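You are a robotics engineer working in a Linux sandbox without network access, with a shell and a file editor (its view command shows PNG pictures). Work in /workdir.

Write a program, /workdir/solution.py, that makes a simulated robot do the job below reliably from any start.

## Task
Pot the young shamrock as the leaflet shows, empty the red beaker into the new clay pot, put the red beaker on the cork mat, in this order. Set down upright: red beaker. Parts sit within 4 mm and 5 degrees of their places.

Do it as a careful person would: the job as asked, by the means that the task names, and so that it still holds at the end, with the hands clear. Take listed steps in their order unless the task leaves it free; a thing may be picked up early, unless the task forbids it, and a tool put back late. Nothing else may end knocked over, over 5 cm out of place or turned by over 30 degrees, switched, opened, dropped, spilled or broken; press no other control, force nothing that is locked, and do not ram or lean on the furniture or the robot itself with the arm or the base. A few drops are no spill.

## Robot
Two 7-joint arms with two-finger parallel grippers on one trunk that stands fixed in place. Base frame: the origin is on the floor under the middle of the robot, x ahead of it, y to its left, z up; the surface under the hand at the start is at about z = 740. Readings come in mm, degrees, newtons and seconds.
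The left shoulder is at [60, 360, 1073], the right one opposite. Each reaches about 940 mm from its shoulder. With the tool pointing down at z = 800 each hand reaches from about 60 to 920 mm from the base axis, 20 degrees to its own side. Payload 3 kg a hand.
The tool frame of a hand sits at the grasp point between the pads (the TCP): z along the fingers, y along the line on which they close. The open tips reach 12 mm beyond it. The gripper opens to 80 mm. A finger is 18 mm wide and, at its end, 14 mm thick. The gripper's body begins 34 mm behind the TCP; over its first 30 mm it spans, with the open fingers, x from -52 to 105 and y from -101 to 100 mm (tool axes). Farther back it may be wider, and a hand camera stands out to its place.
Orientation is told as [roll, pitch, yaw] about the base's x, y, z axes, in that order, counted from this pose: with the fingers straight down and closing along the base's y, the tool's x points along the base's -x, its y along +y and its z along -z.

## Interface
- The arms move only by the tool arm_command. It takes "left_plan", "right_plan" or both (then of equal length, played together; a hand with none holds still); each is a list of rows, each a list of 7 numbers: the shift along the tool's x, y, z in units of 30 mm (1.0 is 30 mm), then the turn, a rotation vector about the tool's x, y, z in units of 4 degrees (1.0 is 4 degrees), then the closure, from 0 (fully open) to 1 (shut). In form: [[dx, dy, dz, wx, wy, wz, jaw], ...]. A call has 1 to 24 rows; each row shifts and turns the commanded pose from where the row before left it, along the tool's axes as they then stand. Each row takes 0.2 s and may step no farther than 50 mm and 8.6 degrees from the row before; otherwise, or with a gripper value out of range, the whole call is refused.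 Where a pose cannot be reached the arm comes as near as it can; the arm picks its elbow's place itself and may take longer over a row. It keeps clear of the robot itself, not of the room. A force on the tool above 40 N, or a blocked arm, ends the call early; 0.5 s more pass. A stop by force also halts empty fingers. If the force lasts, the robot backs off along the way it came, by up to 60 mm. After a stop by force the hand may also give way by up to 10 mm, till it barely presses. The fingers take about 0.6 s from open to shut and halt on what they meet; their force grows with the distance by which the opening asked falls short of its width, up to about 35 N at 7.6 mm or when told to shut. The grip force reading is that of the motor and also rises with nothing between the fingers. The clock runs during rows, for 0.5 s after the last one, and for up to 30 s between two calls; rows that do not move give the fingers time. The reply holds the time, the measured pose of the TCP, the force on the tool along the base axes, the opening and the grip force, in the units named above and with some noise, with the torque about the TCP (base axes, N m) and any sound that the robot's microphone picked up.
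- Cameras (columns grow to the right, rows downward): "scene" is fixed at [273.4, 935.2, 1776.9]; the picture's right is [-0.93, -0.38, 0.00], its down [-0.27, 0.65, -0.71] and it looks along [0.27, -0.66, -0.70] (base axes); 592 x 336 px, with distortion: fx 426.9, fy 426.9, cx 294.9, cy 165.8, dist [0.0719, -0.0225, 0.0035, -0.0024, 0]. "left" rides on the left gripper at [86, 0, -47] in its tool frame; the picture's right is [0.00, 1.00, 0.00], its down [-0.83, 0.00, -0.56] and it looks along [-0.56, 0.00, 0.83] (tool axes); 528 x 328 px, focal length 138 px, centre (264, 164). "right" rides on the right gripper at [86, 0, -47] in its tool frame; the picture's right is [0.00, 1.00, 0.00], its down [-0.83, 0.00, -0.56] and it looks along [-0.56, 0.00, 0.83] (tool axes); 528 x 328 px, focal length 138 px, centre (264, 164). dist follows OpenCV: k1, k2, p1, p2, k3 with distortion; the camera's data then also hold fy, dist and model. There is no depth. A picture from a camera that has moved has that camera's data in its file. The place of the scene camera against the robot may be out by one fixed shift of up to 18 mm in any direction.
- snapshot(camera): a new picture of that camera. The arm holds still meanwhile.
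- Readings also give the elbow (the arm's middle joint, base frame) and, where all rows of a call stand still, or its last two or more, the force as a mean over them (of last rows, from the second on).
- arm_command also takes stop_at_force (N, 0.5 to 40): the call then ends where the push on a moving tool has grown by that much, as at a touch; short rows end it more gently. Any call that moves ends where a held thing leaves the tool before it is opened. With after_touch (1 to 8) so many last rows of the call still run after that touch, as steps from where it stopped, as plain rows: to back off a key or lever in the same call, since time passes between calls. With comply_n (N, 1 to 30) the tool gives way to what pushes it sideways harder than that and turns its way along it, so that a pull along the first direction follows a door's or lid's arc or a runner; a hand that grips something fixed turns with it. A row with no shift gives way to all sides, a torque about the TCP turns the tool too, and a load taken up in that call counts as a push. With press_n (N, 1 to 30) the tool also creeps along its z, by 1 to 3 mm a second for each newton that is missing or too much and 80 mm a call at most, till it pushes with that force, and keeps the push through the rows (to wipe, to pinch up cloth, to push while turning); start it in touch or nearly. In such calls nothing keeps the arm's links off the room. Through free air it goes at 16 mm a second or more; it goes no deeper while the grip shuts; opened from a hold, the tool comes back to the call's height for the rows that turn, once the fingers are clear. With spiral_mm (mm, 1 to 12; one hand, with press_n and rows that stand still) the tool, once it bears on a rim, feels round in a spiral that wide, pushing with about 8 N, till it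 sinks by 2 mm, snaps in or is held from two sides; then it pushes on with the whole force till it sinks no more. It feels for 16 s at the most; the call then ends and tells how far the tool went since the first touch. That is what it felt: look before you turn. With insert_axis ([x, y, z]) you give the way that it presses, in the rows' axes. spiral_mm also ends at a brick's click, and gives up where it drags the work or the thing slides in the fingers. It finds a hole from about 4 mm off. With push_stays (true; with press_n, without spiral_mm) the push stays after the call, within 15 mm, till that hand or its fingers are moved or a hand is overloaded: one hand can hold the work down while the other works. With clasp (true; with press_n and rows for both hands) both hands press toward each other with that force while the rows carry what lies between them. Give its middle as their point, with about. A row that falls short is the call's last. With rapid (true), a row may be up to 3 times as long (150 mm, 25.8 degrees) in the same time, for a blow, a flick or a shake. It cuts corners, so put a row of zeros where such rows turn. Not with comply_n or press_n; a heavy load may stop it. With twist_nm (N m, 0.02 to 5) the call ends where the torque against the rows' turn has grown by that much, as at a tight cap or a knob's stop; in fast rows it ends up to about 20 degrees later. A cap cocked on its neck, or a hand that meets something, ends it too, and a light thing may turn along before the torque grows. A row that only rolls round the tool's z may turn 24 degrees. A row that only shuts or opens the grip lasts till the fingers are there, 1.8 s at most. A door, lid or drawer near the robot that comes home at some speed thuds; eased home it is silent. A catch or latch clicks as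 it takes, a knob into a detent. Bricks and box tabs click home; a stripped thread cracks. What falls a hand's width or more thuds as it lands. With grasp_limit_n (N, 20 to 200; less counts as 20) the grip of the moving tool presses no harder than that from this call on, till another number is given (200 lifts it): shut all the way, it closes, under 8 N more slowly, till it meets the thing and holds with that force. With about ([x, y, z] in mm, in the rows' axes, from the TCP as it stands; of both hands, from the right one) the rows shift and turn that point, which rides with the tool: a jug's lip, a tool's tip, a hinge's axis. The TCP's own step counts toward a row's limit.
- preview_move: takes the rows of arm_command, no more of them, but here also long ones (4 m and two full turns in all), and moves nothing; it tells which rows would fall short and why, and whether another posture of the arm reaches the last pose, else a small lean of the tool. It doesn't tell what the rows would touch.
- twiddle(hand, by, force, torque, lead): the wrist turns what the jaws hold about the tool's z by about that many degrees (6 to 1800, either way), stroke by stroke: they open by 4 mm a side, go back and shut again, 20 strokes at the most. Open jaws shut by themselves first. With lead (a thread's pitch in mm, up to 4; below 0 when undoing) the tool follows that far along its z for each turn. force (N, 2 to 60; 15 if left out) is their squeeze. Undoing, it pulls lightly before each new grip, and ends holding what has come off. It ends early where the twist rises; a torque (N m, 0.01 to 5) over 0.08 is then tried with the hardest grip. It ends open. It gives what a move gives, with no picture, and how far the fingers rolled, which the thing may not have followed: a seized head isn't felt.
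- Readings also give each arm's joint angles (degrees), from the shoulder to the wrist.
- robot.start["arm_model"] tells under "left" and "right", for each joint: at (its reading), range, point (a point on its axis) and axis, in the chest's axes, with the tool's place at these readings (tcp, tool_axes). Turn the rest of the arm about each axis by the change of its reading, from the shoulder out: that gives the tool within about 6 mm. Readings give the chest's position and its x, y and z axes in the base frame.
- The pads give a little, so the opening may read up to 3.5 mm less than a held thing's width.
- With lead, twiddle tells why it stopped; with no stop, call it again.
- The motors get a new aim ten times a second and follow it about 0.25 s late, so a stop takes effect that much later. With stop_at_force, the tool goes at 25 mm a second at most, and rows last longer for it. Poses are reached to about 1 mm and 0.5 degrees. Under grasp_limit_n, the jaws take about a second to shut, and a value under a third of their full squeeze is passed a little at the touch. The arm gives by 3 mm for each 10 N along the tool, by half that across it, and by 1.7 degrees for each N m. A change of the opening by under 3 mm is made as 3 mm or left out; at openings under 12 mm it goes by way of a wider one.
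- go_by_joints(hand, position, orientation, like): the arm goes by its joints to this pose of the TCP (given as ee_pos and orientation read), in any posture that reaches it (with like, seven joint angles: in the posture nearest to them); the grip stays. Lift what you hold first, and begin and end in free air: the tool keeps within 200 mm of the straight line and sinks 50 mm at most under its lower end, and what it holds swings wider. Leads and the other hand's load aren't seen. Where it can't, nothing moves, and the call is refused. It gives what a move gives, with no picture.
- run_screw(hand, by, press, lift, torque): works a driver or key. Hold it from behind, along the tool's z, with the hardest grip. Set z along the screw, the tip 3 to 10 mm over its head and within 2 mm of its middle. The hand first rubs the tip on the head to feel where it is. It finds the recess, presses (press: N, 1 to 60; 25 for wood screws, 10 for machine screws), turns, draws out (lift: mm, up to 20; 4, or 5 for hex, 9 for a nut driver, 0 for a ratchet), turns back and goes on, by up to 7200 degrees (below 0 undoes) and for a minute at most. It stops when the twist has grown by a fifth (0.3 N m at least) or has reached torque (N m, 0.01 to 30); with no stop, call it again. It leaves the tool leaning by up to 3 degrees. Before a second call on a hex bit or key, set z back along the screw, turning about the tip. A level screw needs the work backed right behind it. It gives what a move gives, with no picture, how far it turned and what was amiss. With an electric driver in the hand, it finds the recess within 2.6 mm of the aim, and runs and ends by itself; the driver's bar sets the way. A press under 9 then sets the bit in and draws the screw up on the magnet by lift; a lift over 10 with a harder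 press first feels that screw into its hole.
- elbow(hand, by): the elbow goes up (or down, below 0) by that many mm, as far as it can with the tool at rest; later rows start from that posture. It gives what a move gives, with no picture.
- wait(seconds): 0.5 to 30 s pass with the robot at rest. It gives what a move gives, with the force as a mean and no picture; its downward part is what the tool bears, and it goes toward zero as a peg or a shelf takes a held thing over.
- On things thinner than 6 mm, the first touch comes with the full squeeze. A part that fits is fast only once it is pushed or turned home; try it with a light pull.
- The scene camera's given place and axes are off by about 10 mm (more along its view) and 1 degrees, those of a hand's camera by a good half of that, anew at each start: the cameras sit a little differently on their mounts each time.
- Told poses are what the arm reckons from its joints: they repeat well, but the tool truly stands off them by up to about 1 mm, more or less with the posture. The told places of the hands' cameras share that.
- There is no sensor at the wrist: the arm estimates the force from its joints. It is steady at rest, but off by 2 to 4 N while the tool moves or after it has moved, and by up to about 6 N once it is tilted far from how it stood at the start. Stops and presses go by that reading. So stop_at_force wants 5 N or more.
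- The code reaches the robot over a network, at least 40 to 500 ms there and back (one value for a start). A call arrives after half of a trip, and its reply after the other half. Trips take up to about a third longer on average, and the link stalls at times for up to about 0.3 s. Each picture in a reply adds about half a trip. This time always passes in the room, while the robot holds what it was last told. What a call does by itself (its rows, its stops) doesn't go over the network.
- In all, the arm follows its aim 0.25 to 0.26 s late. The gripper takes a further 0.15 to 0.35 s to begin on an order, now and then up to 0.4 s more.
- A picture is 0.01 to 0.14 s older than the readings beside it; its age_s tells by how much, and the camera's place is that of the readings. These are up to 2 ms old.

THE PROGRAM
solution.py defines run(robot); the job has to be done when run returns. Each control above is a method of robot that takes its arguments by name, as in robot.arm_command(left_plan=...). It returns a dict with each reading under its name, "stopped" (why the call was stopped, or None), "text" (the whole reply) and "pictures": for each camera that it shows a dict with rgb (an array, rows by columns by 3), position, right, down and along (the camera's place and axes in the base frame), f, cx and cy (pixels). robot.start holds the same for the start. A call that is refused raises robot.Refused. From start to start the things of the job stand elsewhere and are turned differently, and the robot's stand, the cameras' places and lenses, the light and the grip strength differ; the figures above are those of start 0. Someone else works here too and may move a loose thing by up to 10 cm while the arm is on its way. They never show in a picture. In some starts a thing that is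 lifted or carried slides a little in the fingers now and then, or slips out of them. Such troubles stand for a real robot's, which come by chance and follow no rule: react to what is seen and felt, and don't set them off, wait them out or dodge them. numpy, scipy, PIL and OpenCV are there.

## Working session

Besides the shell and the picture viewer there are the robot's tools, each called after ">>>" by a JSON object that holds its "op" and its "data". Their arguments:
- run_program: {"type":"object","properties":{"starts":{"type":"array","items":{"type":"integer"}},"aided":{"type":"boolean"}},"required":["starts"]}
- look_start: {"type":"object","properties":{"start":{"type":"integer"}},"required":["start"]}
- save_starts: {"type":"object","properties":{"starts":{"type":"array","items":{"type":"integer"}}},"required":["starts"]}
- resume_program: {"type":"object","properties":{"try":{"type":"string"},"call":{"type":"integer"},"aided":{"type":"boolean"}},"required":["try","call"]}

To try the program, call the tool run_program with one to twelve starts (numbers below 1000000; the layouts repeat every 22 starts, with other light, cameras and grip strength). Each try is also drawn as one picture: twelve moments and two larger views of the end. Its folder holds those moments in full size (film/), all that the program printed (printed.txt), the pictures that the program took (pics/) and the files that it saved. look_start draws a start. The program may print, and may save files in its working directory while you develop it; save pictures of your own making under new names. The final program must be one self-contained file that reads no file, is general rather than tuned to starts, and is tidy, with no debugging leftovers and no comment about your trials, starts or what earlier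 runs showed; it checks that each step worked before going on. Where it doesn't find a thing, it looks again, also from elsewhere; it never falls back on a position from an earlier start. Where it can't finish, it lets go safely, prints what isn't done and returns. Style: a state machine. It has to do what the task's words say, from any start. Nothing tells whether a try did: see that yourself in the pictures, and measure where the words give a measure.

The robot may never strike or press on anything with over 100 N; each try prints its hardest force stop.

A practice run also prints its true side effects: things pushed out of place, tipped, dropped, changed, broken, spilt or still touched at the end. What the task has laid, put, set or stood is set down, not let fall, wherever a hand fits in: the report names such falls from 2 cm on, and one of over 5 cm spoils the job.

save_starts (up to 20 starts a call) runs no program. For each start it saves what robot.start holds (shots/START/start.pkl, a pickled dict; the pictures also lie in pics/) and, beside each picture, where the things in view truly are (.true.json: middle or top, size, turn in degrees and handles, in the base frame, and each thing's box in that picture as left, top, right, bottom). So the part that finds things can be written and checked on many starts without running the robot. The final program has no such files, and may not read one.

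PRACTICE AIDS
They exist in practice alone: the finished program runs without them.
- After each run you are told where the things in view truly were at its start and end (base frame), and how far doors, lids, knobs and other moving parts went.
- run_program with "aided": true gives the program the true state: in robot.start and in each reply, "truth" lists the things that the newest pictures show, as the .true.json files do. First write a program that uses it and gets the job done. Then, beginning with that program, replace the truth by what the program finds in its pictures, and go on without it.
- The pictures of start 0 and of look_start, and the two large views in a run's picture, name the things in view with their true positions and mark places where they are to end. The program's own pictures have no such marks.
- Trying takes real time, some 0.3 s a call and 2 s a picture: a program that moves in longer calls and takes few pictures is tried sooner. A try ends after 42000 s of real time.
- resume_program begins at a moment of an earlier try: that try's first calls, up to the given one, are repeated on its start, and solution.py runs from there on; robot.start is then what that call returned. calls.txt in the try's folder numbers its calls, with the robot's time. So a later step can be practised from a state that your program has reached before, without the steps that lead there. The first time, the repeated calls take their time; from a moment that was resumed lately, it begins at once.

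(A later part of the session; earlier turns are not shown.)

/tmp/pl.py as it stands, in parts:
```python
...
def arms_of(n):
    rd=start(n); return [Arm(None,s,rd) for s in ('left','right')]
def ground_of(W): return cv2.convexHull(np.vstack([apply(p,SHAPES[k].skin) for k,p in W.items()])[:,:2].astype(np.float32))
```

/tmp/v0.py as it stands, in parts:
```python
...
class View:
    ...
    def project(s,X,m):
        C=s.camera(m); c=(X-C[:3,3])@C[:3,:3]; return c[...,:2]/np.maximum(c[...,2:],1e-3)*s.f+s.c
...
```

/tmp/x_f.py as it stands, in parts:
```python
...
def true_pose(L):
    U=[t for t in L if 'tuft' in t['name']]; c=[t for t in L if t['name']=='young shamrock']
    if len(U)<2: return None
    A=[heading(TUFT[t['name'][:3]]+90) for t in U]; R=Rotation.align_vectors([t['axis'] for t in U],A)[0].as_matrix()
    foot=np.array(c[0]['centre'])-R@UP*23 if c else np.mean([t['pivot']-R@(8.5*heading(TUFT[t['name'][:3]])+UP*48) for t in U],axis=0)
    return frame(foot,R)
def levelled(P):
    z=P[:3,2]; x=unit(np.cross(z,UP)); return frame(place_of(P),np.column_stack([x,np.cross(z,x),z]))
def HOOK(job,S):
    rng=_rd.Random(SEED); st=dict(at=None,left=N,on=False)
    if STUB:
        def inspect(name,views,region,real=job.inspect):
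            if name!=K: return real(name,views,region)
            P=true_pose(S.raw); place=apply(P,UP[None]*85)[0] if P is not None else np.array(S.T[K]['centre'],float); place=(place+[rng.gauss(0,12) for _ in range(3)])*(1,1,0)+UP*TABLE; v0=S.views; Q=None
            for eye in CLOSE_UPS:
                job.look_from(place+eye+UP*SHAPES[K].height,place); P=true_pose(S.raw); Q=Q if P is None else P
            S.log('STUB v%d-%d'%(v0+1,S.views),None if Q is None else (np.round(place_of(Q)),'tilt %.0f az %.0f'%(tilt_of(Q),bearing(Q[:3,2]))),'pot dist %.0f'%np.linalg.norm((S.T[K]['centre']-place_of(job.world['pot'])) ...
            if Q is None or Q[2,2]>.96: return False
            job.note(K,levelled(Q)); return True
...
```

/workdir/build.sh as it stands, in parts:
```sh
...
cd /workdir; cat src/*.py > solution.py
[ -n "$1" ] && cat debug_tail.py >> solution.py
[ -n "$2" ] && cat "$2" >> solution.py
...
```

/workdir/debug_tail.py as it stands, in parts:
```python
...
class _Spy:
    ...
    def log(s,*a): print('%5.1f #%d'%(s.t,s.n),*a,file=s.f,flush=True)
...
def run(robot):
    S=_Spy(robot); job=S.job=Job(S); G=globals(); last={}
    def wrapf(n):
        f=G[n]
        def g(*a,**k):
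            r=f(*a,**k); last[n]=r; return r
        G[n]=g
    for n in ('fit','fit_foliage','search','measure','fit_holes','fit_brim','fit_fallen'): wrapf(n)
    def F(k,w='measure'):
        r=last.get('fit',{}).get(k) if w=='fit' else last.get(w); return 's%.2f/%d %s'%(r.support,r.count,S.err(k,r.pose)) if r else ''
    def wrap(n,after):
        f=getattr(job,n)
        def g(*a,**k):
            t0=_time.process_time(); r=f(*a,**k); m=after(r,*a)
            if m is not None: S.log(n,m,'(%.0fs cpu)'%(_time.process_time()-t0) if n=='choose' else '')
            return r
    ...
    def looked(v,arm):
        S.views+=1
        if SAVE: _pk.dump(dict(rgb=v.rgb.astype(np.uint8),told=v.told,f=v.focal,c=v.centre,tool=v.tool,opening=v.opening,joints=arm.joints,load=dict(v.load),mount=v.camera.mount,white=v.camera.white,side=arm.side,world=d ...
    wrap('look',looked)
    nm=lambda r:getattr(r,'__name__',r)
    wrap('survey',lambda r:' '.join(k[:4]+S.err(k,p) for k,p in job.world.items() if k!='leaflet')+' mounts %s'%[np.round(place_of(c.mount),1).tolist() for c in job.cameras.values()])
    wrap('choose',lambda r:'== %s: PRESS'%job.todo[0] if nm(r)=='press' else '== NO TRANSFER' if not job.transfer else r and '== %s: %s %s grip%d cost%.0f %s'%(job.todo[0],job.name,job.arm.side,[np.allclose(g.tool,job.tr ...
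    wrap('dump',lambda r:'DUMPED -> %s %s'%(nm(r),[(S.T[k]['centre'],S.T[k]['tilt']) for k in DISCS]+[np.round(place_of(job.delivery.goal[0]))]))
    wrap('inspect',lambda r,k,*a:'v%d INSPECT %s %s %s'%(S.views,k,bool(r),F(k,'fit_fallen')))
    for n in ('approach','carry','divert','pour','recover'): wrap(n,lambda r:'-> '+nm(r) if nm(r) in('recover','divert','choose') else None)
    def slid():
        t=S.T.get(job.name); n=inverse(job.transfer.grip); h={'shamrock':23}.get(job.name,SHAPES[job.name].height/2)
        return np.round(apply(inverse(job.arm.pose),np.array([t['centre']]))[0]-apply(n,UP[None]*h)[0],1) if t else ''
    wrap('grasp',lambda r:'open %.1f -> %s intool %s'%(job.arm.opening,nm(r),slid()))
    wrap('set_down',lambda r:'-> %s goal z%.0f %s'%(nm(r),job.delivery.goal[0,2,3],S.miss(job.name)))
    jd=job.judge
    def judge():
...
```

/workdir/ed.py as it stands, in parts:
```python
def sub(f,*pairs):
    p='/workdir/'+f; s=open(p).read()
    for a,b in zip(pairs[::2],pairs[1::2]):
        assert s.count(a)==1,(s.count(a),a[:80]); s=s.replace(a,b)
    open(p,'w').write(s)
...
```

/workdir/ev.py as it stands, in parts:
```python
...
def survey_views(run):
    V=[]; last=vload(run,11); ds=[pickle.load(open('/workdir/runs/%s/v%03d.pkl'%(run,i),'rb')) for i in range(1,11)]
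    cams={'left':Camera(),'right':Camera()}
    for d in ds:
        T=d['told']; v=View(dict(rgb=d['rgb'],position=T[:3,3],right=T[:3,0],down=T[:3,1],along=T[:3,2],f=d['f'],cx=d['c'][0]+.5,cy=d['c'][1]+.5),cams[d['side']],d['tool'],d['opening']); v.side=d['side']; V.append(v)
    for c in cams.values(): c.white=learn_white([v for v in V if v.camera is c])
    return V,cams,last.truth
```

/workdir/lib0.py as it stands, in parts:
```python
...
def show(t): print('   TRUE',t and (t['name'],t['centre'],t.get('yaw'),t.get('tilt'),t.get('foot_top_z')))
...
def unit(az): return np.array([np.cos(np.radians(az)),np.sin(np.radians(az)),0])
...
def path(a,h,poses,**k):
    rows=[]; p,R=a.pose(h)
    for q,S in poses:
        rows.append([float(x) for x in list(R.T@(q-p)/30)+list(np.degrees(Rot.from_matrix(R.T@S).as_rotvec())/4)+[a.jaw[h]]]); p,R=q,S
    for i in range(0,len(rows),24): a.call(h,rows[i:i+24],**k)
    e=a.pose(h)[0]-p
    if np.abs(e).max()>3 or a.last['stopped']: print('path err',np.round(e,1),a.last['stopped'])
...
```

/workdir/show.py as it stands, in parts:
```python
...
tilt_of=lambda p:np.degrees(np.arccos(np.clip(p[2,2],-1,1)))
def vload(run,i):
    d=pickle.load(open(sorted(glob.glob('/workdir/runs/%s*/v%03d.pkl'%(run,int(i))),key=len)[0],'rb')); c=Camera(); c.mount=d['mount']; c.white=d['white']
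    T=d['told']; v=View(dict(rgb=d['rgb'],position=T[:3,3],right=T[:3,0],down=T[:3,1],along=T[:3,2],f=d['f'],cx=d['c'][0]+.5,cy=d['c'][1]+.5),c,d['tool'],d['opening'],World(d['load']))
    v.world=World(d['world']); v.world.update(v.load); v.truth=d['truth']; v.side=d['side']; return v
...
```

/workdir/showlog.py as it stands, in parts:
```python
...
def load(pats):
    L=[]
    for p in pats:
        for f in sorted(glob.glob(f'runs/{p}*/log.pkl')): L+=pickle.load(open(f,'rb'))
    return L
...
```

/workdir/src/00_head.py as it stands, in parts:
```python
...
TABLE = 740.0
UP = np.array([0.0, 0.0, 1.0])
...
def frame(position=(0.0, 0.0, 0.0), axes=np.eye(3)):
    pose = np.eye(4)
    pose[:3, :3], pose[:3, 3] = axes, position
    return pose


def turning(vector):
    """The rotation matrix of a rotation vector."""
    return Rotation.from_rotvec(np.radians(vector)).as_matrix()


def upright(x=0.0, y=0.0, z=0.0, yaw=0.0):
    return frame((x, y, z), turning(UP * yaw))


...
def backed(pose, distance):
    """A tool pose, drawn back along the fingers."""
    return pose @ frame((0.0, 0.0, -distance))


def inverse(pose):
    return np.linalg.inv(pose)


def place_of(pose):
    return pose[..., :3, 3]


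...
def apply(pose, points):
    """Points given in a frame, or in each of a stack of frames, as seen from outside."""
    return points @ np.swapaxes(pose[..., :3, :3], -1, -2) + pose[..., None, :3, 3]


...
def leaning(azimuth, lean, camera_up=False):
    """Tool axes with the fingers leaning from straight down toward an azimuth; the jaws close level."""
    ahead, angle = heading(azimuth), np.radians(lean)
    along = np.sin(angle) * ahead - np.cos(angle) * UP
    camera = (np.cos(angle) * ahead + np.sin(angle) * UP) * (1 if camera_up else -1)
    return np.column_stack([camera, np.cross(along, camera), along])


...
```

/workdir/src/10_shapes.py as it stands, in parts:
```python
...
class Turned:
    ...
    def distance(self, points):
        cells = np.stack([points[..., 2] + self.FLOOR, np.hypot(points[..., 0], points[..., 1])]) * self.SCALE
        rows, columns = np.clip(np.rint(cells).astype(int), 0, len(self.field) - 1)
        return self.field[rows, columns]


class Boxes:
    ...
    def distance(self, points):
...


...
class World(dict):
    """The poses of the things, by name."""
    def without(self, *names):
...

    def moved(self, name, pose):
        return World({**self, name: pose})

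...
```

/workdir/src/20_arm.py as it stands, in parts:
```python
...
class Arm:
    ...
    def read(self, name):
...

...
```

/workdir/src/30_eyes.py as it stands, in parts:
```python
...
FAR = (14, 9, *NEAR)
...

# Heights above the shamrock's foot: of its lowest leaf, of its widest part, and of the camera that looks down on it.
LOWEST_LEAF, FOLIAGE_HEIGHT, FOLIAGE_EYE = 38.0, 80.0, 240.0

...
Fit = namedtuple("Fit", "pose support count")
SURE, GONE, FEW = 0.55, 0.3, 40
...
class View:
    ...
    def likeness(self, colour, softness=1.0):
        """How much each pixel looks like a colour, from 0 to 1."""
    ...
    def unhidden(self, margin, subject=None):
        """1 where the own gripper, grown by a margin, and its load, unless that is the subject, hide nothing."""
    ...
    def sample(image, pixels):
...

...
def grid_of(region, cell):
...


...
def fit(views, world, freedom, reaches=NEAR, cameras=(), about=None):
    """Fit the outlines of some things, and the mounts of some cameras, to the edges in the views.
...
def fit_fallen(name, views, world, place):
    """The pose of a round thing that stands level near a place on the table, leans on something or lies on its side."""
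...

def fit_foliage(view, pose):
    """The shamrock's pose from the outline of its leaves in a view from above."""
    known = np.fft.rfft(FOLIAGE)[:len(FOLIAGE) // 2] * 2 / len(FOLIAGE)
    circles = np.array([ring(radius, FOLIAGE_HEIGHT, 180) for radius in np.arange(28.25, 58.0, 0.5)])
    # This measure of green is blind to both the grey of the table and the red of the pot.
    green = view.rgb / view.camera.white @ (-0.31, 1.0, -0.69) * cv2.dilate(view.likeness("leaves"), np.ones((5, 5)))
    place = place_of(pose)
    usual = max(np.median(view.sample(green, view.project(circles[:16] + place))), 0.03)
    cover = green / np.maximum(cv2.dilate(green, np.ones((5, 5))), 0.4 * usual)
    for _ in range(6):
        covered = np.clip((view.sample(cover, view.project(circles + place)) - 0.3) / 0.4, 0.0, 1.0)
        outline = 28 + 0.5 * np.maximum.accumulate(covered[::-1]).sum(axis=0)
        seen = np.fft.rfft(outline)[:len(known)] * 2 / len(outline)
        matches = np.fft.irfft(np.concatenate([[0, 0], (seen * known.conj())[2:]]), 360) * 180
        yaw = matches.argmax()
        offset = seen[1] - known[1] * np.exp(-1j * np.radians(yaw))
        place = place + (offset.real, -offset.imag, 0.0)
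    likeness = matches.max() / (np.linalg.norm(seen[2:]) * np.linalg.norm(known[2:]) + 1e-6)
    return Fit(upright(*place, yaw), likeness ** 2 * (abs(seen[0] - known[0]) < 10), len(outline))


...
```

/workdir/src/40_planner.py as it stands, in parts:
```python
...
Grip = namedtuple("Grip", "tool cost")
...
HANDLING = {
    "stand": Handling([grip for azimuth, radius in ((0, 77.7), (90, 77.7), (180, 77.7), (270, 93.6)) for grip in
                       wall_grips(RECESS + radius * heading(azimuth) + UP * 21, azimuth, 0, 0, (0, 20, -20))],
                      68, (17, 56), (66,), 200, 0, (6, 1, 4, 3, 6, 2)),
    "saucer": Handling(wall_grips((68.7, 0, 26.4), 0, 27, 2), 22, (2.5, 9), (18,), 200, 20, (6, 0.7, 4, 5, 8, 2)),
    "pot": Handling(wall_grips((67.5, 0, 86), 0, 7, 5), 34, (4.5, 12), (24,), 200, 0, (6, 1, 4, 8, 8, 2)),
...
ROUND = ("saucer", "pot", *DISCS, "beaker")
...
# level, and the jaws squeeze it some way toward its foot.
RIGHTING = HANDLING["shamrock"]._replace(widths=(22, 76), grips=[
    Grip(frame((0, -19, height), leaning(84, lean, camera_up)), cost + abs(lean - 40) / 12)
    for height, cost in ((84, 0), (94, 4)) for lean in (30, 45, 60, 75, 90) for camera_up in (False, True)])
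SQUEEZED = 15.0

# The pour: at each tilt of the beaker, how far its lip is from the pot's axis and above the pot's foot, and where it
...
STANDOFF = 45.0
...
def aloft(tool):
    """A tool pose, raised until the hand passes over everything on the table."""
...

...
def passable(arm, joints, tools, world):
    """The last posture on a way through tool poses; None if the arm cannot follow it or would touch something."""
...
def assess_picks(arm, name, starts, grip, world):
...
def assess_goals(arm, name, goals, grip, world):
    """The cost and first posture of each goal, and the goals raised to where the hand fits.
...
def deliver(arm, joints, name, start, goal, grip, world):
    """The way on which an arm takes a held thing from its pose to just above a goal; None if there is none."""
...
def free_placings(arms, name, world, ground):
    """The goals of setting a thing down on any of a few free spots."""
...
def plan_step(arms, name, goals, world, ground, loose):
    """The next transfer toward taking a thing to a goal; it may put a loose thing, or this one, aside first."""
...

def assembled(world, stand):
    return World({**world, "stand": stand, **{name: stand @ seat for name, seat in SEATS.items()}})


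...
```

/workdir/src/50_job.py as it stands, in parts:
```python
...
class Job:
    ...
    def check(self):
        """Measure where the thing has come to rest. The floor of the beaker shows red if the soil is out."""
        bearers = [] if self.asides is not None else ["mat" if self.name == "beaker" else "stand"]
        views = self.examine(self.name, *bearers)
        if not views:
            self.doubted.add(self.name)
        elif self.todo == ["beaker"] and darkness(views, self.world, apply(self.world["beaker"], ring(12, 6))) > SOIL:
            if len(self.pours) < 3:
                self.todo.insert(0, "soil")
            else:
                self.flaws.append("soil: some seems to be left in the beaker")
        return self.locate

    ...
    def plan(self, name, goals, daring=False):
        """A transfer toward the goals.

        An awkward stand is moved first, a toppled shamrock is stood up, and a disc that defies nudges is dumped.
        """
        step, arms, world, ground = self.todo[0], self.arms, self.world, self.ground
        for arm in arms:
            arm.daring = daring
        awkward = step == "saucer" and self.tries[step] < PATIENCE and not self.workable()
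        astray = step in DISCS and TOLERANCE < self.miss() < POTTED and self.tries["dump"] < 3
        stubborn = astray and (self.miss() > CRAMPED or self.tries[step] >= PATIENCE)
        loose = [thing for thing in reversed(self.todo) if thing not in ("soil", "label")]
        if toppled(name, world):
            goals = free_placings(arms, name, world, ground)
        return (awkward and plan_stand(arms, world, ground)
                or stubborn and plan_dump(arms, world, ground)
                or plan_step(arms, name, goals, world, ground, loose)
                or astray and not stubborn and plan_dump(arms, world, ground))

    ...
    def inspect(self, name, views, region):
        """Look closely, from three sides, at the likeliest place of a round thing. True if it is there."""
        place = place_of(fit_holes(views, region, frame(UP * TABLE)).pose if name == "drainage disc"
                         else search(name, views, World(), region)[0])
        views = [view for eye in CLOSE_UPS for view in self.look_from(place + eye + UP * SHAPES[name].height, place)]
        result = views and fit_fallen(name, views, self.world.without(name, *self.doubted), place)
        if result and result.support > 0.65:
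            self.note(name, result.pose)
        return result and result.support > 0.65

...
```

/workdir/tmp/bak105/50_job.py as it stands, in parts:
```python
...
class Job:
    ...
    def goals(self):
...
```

```bash
cd /workdir && cat src/20_arm.py | sed -n 95,183p; cat /tmp/rn.py; ls runs | tail -20
```

```text
        postures, joints = [], joints[None]
        for pose in poses:
            joints, reached = self.converge(joints, pose, 7)
            if not reached[0]:
                return None, np.inf
            postures.append(joints[0])
        postures = np.array(postures)
        return postures, self.strain(postures, caution).max()


class Arm:
    """One arm with its gripper. Both arms share one dict that holds the newest readings."""

    def __init__(self, robot, side, readings):
        self.robot, self.side, self.readings = robot, side, readings
        self.chain = Chain(readings["arm_model"][side], readings["chest position"], readings["chest axes"])
        self.outward = np.sign(self.chain.shoulder[1])
        self.closure, self.slipped, self.daring = 0.0, False, False

    def read(self, name):
        return self.readings[self.side + "_" + name]

    @property
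    def pose(self):
        axes = Rotation.from_euler("xyz", self.read("orientation"), degrees=True).as_matrix() @ POINTING_DOWN
        return frame(self.read("ee_pos"), axes)

    @property
    def joints(self):
        return np.radians(self.read("joint angles"))

    @property
    def opening(self):
        return self.read("opening")

    @property
    def caution(self):
        """The share of its margins that a plan keeps: with a thing in hand or as a last resort, a tight way will do."""
        return 0.3 if self.closure == 1 or self.daring else 1.0

    def command(self, rows, **options):
        self.readings.update(self.robot.arm_command(**{self.side + "_plan": rows}, **options))
        self.slipped |= "left the tool" in str(self.readings["stopped"])

    def follow(self, poses, step=30.0, turn=6.0, linger=1e-3, shake=0.0, **options):
        """Move through the poses, easing in and out. True if the tool got there.

        A row goes at most a step and a turn, and each leg lingers for at least so many rows. The tool may shake to
        and fro along its x on the way.
        """
        track = [self.pose] + list(poses)
        efforts = [max(*np.divide(apart(a, b), (step, turn)), linger) for a, b in zip(track, track[1:])]
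        marks = np.concatenate([[0.0], np.cumsum(efforts)])
        calls = int(np.ceil(marks[-1] / 22))
        count = int(np.ceil(marks[-1] / calls + 1.6))
        pace = np.minimum(1.0, np.minimum(np.arange(1, count + 1), np.arange(count, 0, -1)) / 2.5)
        for call in range(calls):
            rows, last = [], self.pose
            for row, mark in enumerate((call + np.cumsum(pace) / pace.sum()) * marks[-1] / calls, 1):
                leg = min(np.searchsorted(marks, mark), len(efforts)) - 1
                pose = blend(track[leg], track[leg + 1], (mark - marks[leg]) / efforts[leg])
                pose = pose @ frame((shake * (-1) ** row * (row < count), 0.0, 0.0))
                shift = last[:3, :3].T @ (place_of(pose) - place_of(last))
                rows.append([*(shift / 30).tolist(), *(turn_between(last, pose) / 4).tolist(), self.closure])
                last = pose
            self.command(rows, **options)
            distance, angle = apart(self.pose, last)
            if self.readings["stopped"] or distance > 5 or angle > 3:
                return False
        return True

    def swing(self, pose, joints):
        """Go by the joints to a pose, in the posture nearest to the given one. True if the tool got there."""
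        angles = Rotation.from_matrix(pose[:3, :3] @ POINTING_DOWN).as_euler("xyz", degrees=True)
        try:
            self.readings.update(self.robot.go_by_joints(hand=self.side, position=place_of(pose).tolist(),
                                                         orientation=angles.tolist(),
                                                         like=np.degrees(joints).tolist()))
        except self.robot.Refused:
            return False
        distance, angle = apart(self.pose, pose)
        return distance < 8 and angle < 4

    def set_jaws(self, opening, **options):
        self.closure = float(np.clip(1 - opening / 80, 0.0, 1.0))
        self.command([[0.0] * 6 + [self.closure]], **options)
        self.slipped = False


exec(open('/tmp/pl.py').read())
arms=arms_of(0); K='shamrock'
def lying(x,y,az,tilt=79):
    z=np.sin(np.radians(tilt))*heading(az)+np.cos(np.radians(tilt))*UP; X=heading(az+90)
    L=frame(np.array([x,y,768.])-z*23,np.column_stack([X,np.cross(z,X),z]))
    return L if L[2,1]<0 else L@upright(yaw=180)
if __name__=='__main__':
  for x,y in ((644,295),(640,-150),(800,-150),(880,-250),(860,100)):
    print(x,y)
    for lean,up in product((30,45,60,75,90),(False,True)):
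        grip=frame((0,-20,90),leaning(90,lean,up)); L=np.array([lying(x,y,az) for az in range(0,360,15)])
        c=np.min([assess_picks(a,K,L,grip,World())[0] for a in arms],axis=0)
        print(lean,int(up),''.join('.' if not np.isfinite(v) else str(min(9,int(v))) for v in c))
156_start1044
156_start1049
156_start1050
156_start1051
156_start382
157_start1052
157_start1053
157_start1054
157_start1055
157_start1056
157_start1057
158_start1051
159_start1051
160_start1051
161_start1051
162_start1051
163_start1051
164_start1051
165_start1051
166_start1044
```

```bash
cd /workdir && python3 show.py 162_ 7: 8: 9: 30: 31: 32: 47: 48: 49: 57: 58: 59: cols=3
```

```text
(no output)
```

View /workdir/tmp/a.png

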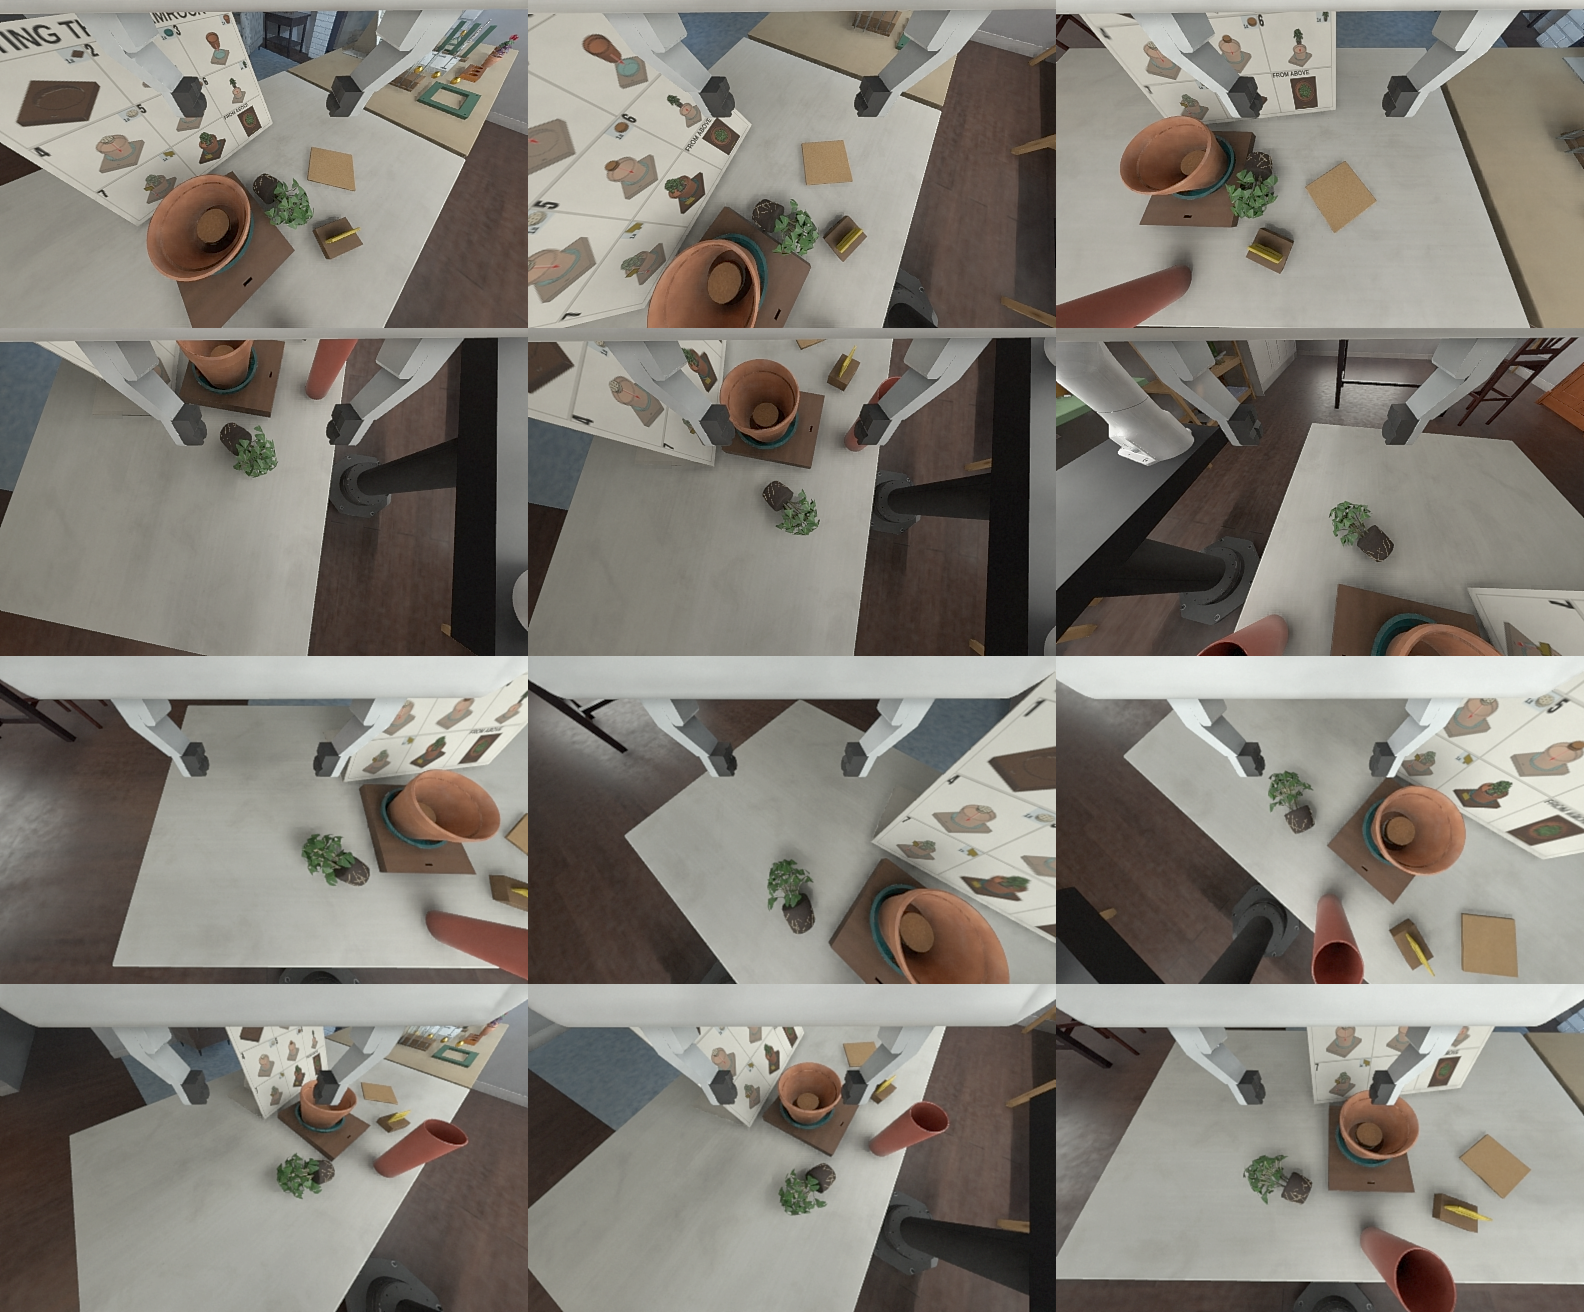

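```bash
cd /workdir && grep -h "STUB v" runs/15[89]_*/log.txt runs/16[0-6]_*/log.txt | wc -l; grep -H "STUB v" runs/15[89]_*/log.txt runs/16[0-6]_*/log.txt | sed 's/log.txt.*STUB//' | cut -c1-120
cat > /tmp/ft.py <<'E'
import sys,re; sys.path.insert(0,'/workdir')
from show import *
src=open('/tmp/x_f.py').read(); exec(src[:src.index('def HOOK')])
def cases(pat=('15[89]','16[0-9]','17[0-9]')):
    for p in pat:
        for f in sorted(glob.glob('/workdir/runs/%s_*/log.txt'%p)):
            run=f.split('/')[-2]
            for m in re.finditer(r'STUB v(\d+)-(\d+)',open(f).read()):
                V=[vload(run,i) for i in range(int(m[1]),int(m[2])+1)]
                Q=None
                for i in range(int(m[1]),int(m[2])+1):
                    P=true_pose(pickle.load(open('/workdir/runs/%s/v%03d.pkl'%(run,i),'rb'))['raw']); Q=Q if P is None else P
                if Q is not None and V: yield run+':'+m[1],V,Q
def blob(views, colours, points, radius):
    shares=[]
    for view in views:
        size=radius*view.focal/np.linalg.norm(points.mean(axis=0)-view.eye)
        cloud=cv2.GaussianBlur(np.minimum(1,sum(view.likeness(c) for c in colours))*view.unhidden(2),(0,0),size/2)
        shares.append(view.sample(cloud,view.project(points)))
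    shares=np.mean(shares,axis=0)
    return points[shares.argmax()],shares.max()
if __name__=='__main__':
  for n,V,Q in cases():
    place=apply(Q,UP[None]*85)[0]*(1,1,0)+UP*TABLE+(12,-10,0)
    G=place+grid_of([(-80,81),(-80,81),(20,170)],3.).reshape(-1,3)
    c,s=blob(V,['leaves'],G,45)
    S=unit(grid_of([(-9.5,10)]*3,1.).reshape(-1,3)); B=c+62*S
    W=V[0].world.without('shamrock'); B=B[W.distance(B)>15]
    b,t=blob(V,['shamrock','black'],B,25)
    L=levelled(Q)
    print(n,len(V),'tilt %.0f'%tilt_of(Q),'leaves',np.round(apply(inverse(L),c[None])[0]),'%.2f'%s,'ball',np.round(apply(inverse(L),b[None])[0]),'%.2f'%t,'ang %.0f'%np.degrees(np.arccos(unit(c-b)@Q[:3,2])), 'yup %.1f'%L[2,1])
E
python3 /tmp/ft.py
```

```text
9
runs/162_start1051/ v7-9 (array([ 803., -144.,  763.]), 'tilt 77 az -175') pot dist 124
runs/162_start1051/ v30-32 (array([746., 132., 764.]), 'tilt 79 az 147') pot dist 175
runs/162_start1051/ v47-49 (array([662., 126., 763.]), 'tilt 77 az 65') pot dist 201
runs/162_start1051/ v57-59 (array([660., 109., 762.]), 'tilt 76 az 68') pot dist 190
runs/162_start1051/ v76-78 (array([522.,  63., 866.]), 'tilt 30 az -138') pot dist 281
runs/162_start1051/ v86-88 None pot dist 463
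runs/162_start1051/ v89-91 None pot dist 463
runs/162_start1051/ v102-104 None pot dist 463
runs/166_start1044/ v8-10 (array([ 793., -256.,  763.]), 'tilt 76 az 31') pot dist 149
162_start1051:7 3 tilt 77 leaves [ 3. -1. 90.] 0.64 ball [ 4. -9. 29.] 0.81 ang 8 yup -1.0
162_start1051:30 3 tilt 79 leaves [ 1. -1. 88.] 0.51 ball [ -0. -10.  27.] 0.86 ang 9 yup -1.0
162_start1051:47 3 tilt 77 leaves [ -0. -10.  91.] 0.52 ball [  3. -21.  30.] 0.75 ang 10 yup -1.0
162_start1051:57 3 tilt 76 leaves [-1. -8. 93.] 0.54 ball [  0. -28.  34.] 0.66 ang 18 yup -1.0
162_start1051:76 3 tilt 30 leaves [   3.    2. -121.] 0.47 ball [  52.   37. -105.] 0.19 ang 105 yup -0.5
166_start1044:8 3 tilt 76 leaves [-2. -5. 96.] 0.49 ball [-2. -9. 34.] 0.80 ang 4 yup -1.0
```

```bash
cd /workdir && cat > /tmp/ft2.py <<'E'
exec(open('/tmp/ft.py').read().split("if __name__")[0])
def between(ball,leaves):
    axis=unit(leaves-ball); level=unit(np.cross(axis,UP)); return frame(ball-23*axis,np.column_stack([level,np.cross(axis,level),axis]))
for n,V,Q in cases():
    place=apply(Q,UP[None]*85)[0]*(1,1,0)+UP*TABLE+(12,-10,0)
    W=V[0].world.without('shamrock')
    G=place+grid_of([(-80,81),(-80,81),(20,170)],3.).reshape(-1,3)
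    c,s=blob(V,['leaves'],G,RAD:=60)
    S=unit(grid_of([(-9.5,10)]*3,1.).reshape(-1,3)); B=c+66*S
    B=B[np.abs(W.distance(B)-25)<8]
    if not len(B): print(n,'none'); continue
    b,t=blob(V,['shamrock','black'],B,25)
    L=levelled(Q); P=between(b,c)
    print(n,'leaves',np.round(apply(inverse(L),c[None])[0]),'%.2f'%s,'ball',np.round(apply(inverse(L),b[None])[0]),'%.2f'%t,'ang %.0f'%np.degrees(np.arccos(P[:3,2]@Q[:3,2])),end=' | ')
    r=fit(V,W.moved('shamrock',P),{'shamrock':(10,10,10,0,0,0)},FAR[1:])['shamrock']
    b=apply(r.pose,UP[None]*23)[0]; P=between(b,c)
    print('ball',np.round(apply(inverse(L),b[None])[0]),'%.2f/%d'%(r.support,r.count),'ang %.0f'%np.degrees(np.arccos(P[:3,2]@Q[:3,2])),'grip',np.round(apply(inverse(L)@P,np.array([[0,-19,84.]]))[0]-(0,-19,84)))
E
python3 /tmp/ft2.py
```

```text
162_start1051:7 leaves [ 3. -1. 90.] 0.46 ball [ 2. -3. 24.] 0.85 ang 2 | ball [ 0.  0. 24.] 0.83/119 ang 3 grip [ 3. -1.  0.]
162_start1051:30 leaves [ 1. -1. 88.] 0.35 ball [-0. -5. 23.] 0.90 ang 4 | ball [-0.  1. 22.] 0.99/128 ang 2 grip [ 1. -0. -1.]
162_start1051:47 leaves [  1. -14.  89.] 0.38 ball [ 4. -5. 23.] 0.77 ang 8 | ball [ 0. -1. 24.] 0.95/133 ang 11 grip [  1. -13.  -4.]
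162_start1051:57 leaves [ -3. -12.  90.] 0.39 ball [-3. -4. 25.] 0.70 ang 7 | ball [-0. -2. 25.] 0.96/114 ang 9 grip [ -2. -11.  -2.]
162_start1051:76 leaves [   7.    6. -119.] 0.44 ball [ 63.  35. -98.] 0.27 ang 108 | ball [ 73.  37. -96.] 0.16/120 ang 108 grip [  20.   22. -182.]
166_start1044:8 leaves [-3. -5. 93.] 0.34 ball [ 1. -2. 27.] 0.84 ang 5 | ball [-1. -1. 24.] 0.90/113 ang 4 grip [-3. -5. -0.]
```

```bash
cd /workdir && cat /tmp/pl.py | head -40; cat > /tmp/r166.py <<'E'
exec(open('/tmp/pl.py').read())
import pickle,time
d=pickle.load(open('/workdir/runs/166_start1044/v010.pkl','rb'))
src=open('/tmp/x_f.py').read(); exec(src[:src.index('def HOOK')])
arms=arms_of(0); W=World(d['world']); W[K]=levelled(true_pose(d['raw']))
print({k:np.round(place_of(p)).tolist() for k,p in W.items()})
for roll in (0,30,-30):
  for h in (84,):
    for lean,up in product((30,45,60,75,90,100),(False,True)):
        grip=upright(yaw=roll)@frame((0,-19,h),leaning(84,lean,up))
        print(roll,lean,int(up),[np.round([assess_picks(a,K,W[K][None],grip,w)[0][0] for w in (World(),W.without('beaker','label','block','leaflet'),W)],1).tolist() for a in arms][1])
E
python3 /tmp/r166.py
```

```text
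import glob,sys,time,os; sys.path.insert(0,'/workdir')
for m in sorted(glob.glob('/workdir/src/*.py')): exec(open(m).read())
from tools import *
tilt_of=lambda p:np.degrees(np.arccos(np.clip(p[2,2],-1,1)))
KEY={'drain':'drainage disc','coir':'coir disc','plant':'shamrock'}
def layout(n):
    W=World()
    for k,t in truth(n).items():
        if k in NAMES:
            k=KEY.get(NAMES[k],NAMES[k]); P=upright(t['centre'][0],t['centre'][1],t['foot_top_z'][0],t['yaw'])
            W[k]=P@frame((0,-96.5,0)) if k=='leaflet' else P
    W['block']=shifted(W['label'],-7*UP)
    return W
import pickle
for f in surveys():
    n=int(f.split('start')[1].split('/')[0])%22
EXTRA={}
if os.path.exists('/workdir/tmp/extra.pkl'): EXTRA=pickle.load(open('/workdir/tmp/extra.pkl','rb'))
else:
    for f in surveys():
        n=int(f.split('start')[1].split('/')[0])%22; T=true_of(pickle.load(open(f,'rb')))
        EXTRA[n]={k:T[k] for k in ('mat','leaflet') if k in T}
    pickle.dump(EXTRA,open('/workdir/tmp/extra.pkl','wb'))
def full(n):
    W=layout(n)
    for k,t in EXTRA.get(n,{}).items():
        P=upright(t['centre'][0],t['centre'][1],740,t['yaw']); W[k]=P@frame((0,-96.5,0)) if k=='leaflet' else P
    W.setdefault('leaflet',upright(max(925,max(p[0,3]+SHAPES[k].radius*.8 for k,p in W.items() if abs(p[1,3])<250)+20),0,740,-90))
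    if 'mat' not in W:
        for y in range(-380,-600,-10):
            if W.distance(np.array([[620,y,750.]]),200,table=False)[0]>90: break
        W['mat']=upright(620,y,740,0)
    return W
def arms_of(n):
    rd=start(n); return [Arm(None,s,rd) for s in ('left','right')]
def ground_of(W): return cv2.convexHull(np.vstack([apply(p,SHAPES[k].skin) for k,p in W.items()])[:,:2].astype(np.float32))
{'saucer': [818.0, -97.0, 746.0], 'pot': [817.0, -96.0, 752.0], 'beaker': [556.0, -79.0, 740.0], 'stand': [811.0, -81.0, 740.0], 'mat': [615.0, -223.0, 740.0], 'shamrock': [793.0, -256.0, 763.0], 'block': [648.0, -86.0, 740.0], 'label': [648.0, -86.0, 747.0], 'leaflet': [951.0, 117.0, 740.0], 'coir disc': [818.0, -95.0, 771.0], 'drainage disc': [817.0, -96.0, 759.0]}
0 30 0 [inf, inf, inf]
0 30 1 [inf, inf, inf]
0 45 0 [inf, inf, inf]
0 45 1 [inf, inf, inf]
0 60 0 [inf, inf, inf]
0 60 1 [inf, inf, inf]
0 75 0 [inf, inf, inf]
0 75 1 [inf, inf, inf]
0 90 0 [1.2, inf, inf]
0 90 1 [2.4, inf, inf]
0 100 0 [1.8, inf, inf]
0 100 1 [3.7, inf, inf]
30 30 0 [inf, inf, inf]
30 30 1 [inf, inf, inf]
30 45 0 [inf, inf, inf]
30 45 1 [inf, inf, inf]
30 60 0 [inf, inf, inf]
30 60 1 [inf, inf, inf]
30 75 0 [inf, inf, inf]
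30 75 1 [inf, inf, inf]
30 90 0 [inf, inf, inf]
30 90 1 [inf, inf, inf]
30 100 0 [1.6, 1.9, 1.9]
30 100 1 [inf, inf, inf]
-30 30 0 [inf, inf, inf]
-30 30 1 [inf, inf, inf]
-30 45 0 [inf, inf, inf]
-30 45 1 [inf, inf, inf]
-30 60 0 [inf, inf, inf]
-30 60 1 [inf, inf, inf]
-30 75 0 [2.6, inf, inf]
-30 75 1 [2.7, inf, inf]
-30 90 0 [1.5, inf, inf]
-30 90 1 [1.5, inf, inf]
-30 100 0 [1.7, inf, inf]
-30 100 1 [1.7, inf, inf]
```

```bash
cd /workdir && cat > /tmp/e1.py <<'E'
import sys; sys.path.insert(0,'/workdir')
from ed import *
sub('src/30_eyes.py','''def fit_foliage(view, pose):''','''def densest(views, colours, points, radius):
    """The one of some points round which the views show most of some colours."""
    def share(view):
        size = radius * view.focal / np.linalg.norm(points.mean(axis=0) - view.eye)
        shown = np.max([view.likeness(colour) for colour in colours], axis=0) * view.unhidden(2)
        return view.sample(cv2.GaussianBlur(shown, (0, 0), size / 2), view.project(points))

    return points[sum(map(share, views)).argmax()]


def fit_toppled(views, world, place):
    """The pose of a shamrock that lies or leans near a place, from where its leaves and its root ball show."""
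    def posed(ball):
        axis = unit(leaves - ball)
        level = unit(np.cross(axis, UP))
        return frame(ball - BALL_HEIGHT * axis, np.column_stack([level, np.cross(axis, level), axis]))

    leaves = densest(views, ["leaves"], place + grid_of([(-80, 81), (-80, 81), (20, 170)], 3.0).reshape(-1, 3), 50)
    # The lowest leaves are lost in the shade, so the others seem to float.
    leaves = leaves - UP * np.clip(world.distance(leaves) - 43, 0, 10)
    balls = leaves + 66 * unit(grid_of([(-9.5, 10)] * 3, 1.0).reshape(-1, 3))
    unrest = np.abs(world.distance(balls) - 25)
    start = posed(densest(views, ["shamrock", "black"], balls[unrest < unrest.min() + 8], 25))
    result = fit(views, world.moved("shamrock", start), {"shamrock": (10, 10, 10, 0, 0, 0)}, FAR[1:])["shamrock"]
    pose = posed(place_of(result.pose @ frame(UP * BALL_HEIGHT)))
    return Fit(pose, result.support * (result.count >= FEW and pose[2, 2] < 0.9), result.count)


def fit_foliage(view, pose):''')
sub('src/30_eyes.py','''# Heights above the shamrock's foot: of its lowest leaf, of its widest part, and of the camera that looks down on it.
LOWEST_LEAF, FOLIAGE_HEIGHT, FOLIAGE_EYE = 38.0, 80.0, 240.0''','''# Heights above the shamrock's foot: of the middle of its root ball, of its lowest leaf, of its widest part, and of
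# the camera that looks down on it.
BALL_HEIGHT, LOWEST_LEAF, FOLIAGE_HEIGHT, FOLIAGE_EYE = 23.0, 38.0, 80.0, 240.0''')
sub('src/40_planner.py','''RIGHTING = HANDLING["shamrock"]._replace(widths=(22, 76), grips=[
    Grip(frame((0, -19, height), leaning(84, lean, camera_up)), cost + abs(lean - 40) / 12)
    for height, cost in ((84, 0), (94, 4)) for lean in (30, 45, 60, 75, 90) for camera_up in (False, True)])
SQUEEZED = 15.0''','''RIGHTING = HANDLING["shamrock"]._replace(widths=(22, 76), grips=[
    Grip(upright(yaw=roll) @ frame((0, -19, 84), leaning(84, lean, camera_up)), abs(lean - 40) / 12 + abs(roll) / 8)
    for roll in (0, 30, -30) for lean in range(30, 121, 15) for camera_up in (False, True)])
SQUEEZED = 15.0
LYING = frame(UP * 23, turning((-77, 0, 0)))''')
sub('src/40_planner.py','''def assembled(world, stand):''','''def plan_righting(arms, world, ground, loose):
    """The next transfer toward standing a toppled shamrock up; it may first be laid with its leaves to the robot."""
    standing = free_placings(arms, "shamrock", world, ground)
    lying = standing @ LYING
    return (plan_step(arms, "shamrock", standing, world, ground, loose)
            or plan_step(arms, "shamrock", lying[lying[:, 0, 0, 2] < -0.3], world, ground, loose))


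def assembled(world, stand):''')
sub('src/50_job.py','''            goals = free_placings(arms, name, world, ground)
''','''            return plan_righting(arms, world, ground, [thing for thing in loose if thing != name])
''')
sub('src/50_job.py','''        result = views and fit_fallen(name, views, self.world.without(name, *self.doubted), place)
''','''        world = self.world.without(name, *self.doubted)
        result = views and (fit_fallen(name, views, world, place) if name in ROUND else fit_toppled(views, world, place))
''')
sub('src/50_job.py','''"""Look closely, from three sides, at the likeliest place of a round thing. True if it is there."""''','''"""Look from three sides at the likeliest place of a round thing or a toppled shamrock. True if it is there."""''')
sub('src/50_job.py','''        if not views:
            self.doubted.add(self.name)
        elif self.todo == ["beaker"]''','''        if not views or self.handling is RIGHTING:
            self.doubted.add(self.name)
        elif self.todo == ["beaker"]''')
sub('debug_tail.py',"'fit_brim','fit_fallen'): wrapf(n)","'fit_brim','fit_fallen','fit_toppled'): wrapf(n)")
sub('debug_tail.py',"F(k,'fit_fallen')))","F(k,'fit_toppled' if k=='shamrock' else 'fit_fallen')))")
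E
python3 /tmp/e1.py; cat > /tmp/ft3.py <<'E'
exec(open('/tmp/ft.py').read().split("def blob")[0])
for n,V,Q in cases():
    place=apply(Q,UP[None]*85)[0]*(1,1,0)+UP*TABLE+(12,-10,0)
    W=V[0].world.without('shamrock'); L=levelled(Q)
    r=fit_toppled(V,W,place); P=r.pose
    print(n,'tilt %.0f/%.0f'%(tilt_of(P),tilt_of(Q)),'%.2f/%d'%(r.support,r.count),'ball',np.round(apply(inverse(L)@P,UP[None]*23)[0]-UP*23),'grip',np.round(apply(inverse(L)@P,np.array([[0,-19,84.]]))[0]-(0,-19,84)),np.round(P[2,:3],2))
print(np.round(LYING,2))
E
python3 /tmp/ft3.py; cat > /tmp/r166.py <<'E'
exec(open('/tmp/pl.py').read())
import pickle,time
d=pickle.load(open('/workdir/runs/166_start1044/v010.pkl','rb'))
src=open('/tmp/x_f.py').read(); exec(src[:src.index('def HOOK')])
arms=arms_of(0); W=World(d['world']); W[K]=levelled(true_pose(d['raw']))
t0=time.time(); T=plan_righting(arms,W,ground_of(W),['beaker']); print(time.time()-t0, T and (T.cost,T.name,T.arm.side,np.round(T.goals[0,0],2)))
E
python3 /tmp/r166.py
```

```text
162_start1051:7 tilt 77/77 0.82/118 ball [0. 0. 1.] grip [ 3. -0.  0.] [ 0.   -0.97  0.23]
162_start1051:30 tilt 77/79 0.99/128 ball [-0.  1. -1.] grip [ 1. -0. -1.] [-0.   -0.98  0.22]
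162_start1051:47 tilt 73/77 0.96/134 ball [ 0.  1. -1.] grip [-0. -3. -2.] [ 0.   -0.96  0.29]
162_start1051:57 tilt 74/76 0.96/116 ball [-0.  0. -0.] grip [-3. -2. -1.] [ 0.   -0.96  0.28]
162_start1051:76 tilt 93/30 0.19/118 ball [  62.   33. -123.] grip [   9.   16. -186.] [ 0.   -1.   -0.04]
166_start1044:8 tilt 76/76 0.89/113 ball [-1. -1.  0.] grip [-1. -1.  0.] [ 0.   -0.97  0.24]
[[ 1.   -0.    0.    0.  ]
 [ 0.    0.22  0.97  0.  ]
 [-0.   -0.97  0.22 23.  ]
 [ 0.    0.    0.    1.  ]]
1.7758793830871582 None
```

```bash
cd /workdir && cat >> /tmp/r166.py <<'E'
st=free_placings(arms,K,W,ground_of(W)); ly=st@LYING; ly=ly[ly[:,0,0,2]<-.3]; print(st.shape,ly.shape,np.unique(np.round(place_of(st[:,0])),axis=0).tolist())
for a in arms:
  for i,g in enumerate(RIGHTING.grips):
    c,j=assess_picks(a,K,W[K][None],g.tool,W)
    if np.isfinite(c[0]):
        tool=W[K]@g.tool; b=backed(tool,STANDOFF)
        cs=assess_goals(a,K,st,g.tool,W)[0]; cl,_,G=assess_goals(a,K,ly,g.tool,W)
        print(a.side,i,c,np.isfinite(cs).sum(),np.isfinite(cl).sum(),passable(a,j[0],[tool,b,aloft(b)],W.without(K)) is not None,[bool(deliver(a,j[0],K,W[K],G[k],g.tool,W)) for k in np.argsort(cl)[:8]])
E
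python3 /tmp/r166.py
```

```text
2.0117340087890625 None
(120, 1, 4, 4) (45, 1, 4, 4) [[740.0, 80.0, 740.0], [780.0, 120.0, 740.0], [820.0, 160.0, 740.0], [860.0, 120.0, 740.0], [860.0, 200.0, 740.0]]
right 24 [1.61955492] 0 0 True [False, False, False, False, False, False, False, False]
right 26 [1.82236814] 0 0 True [False, False, False, False, False, False, False, False]
```

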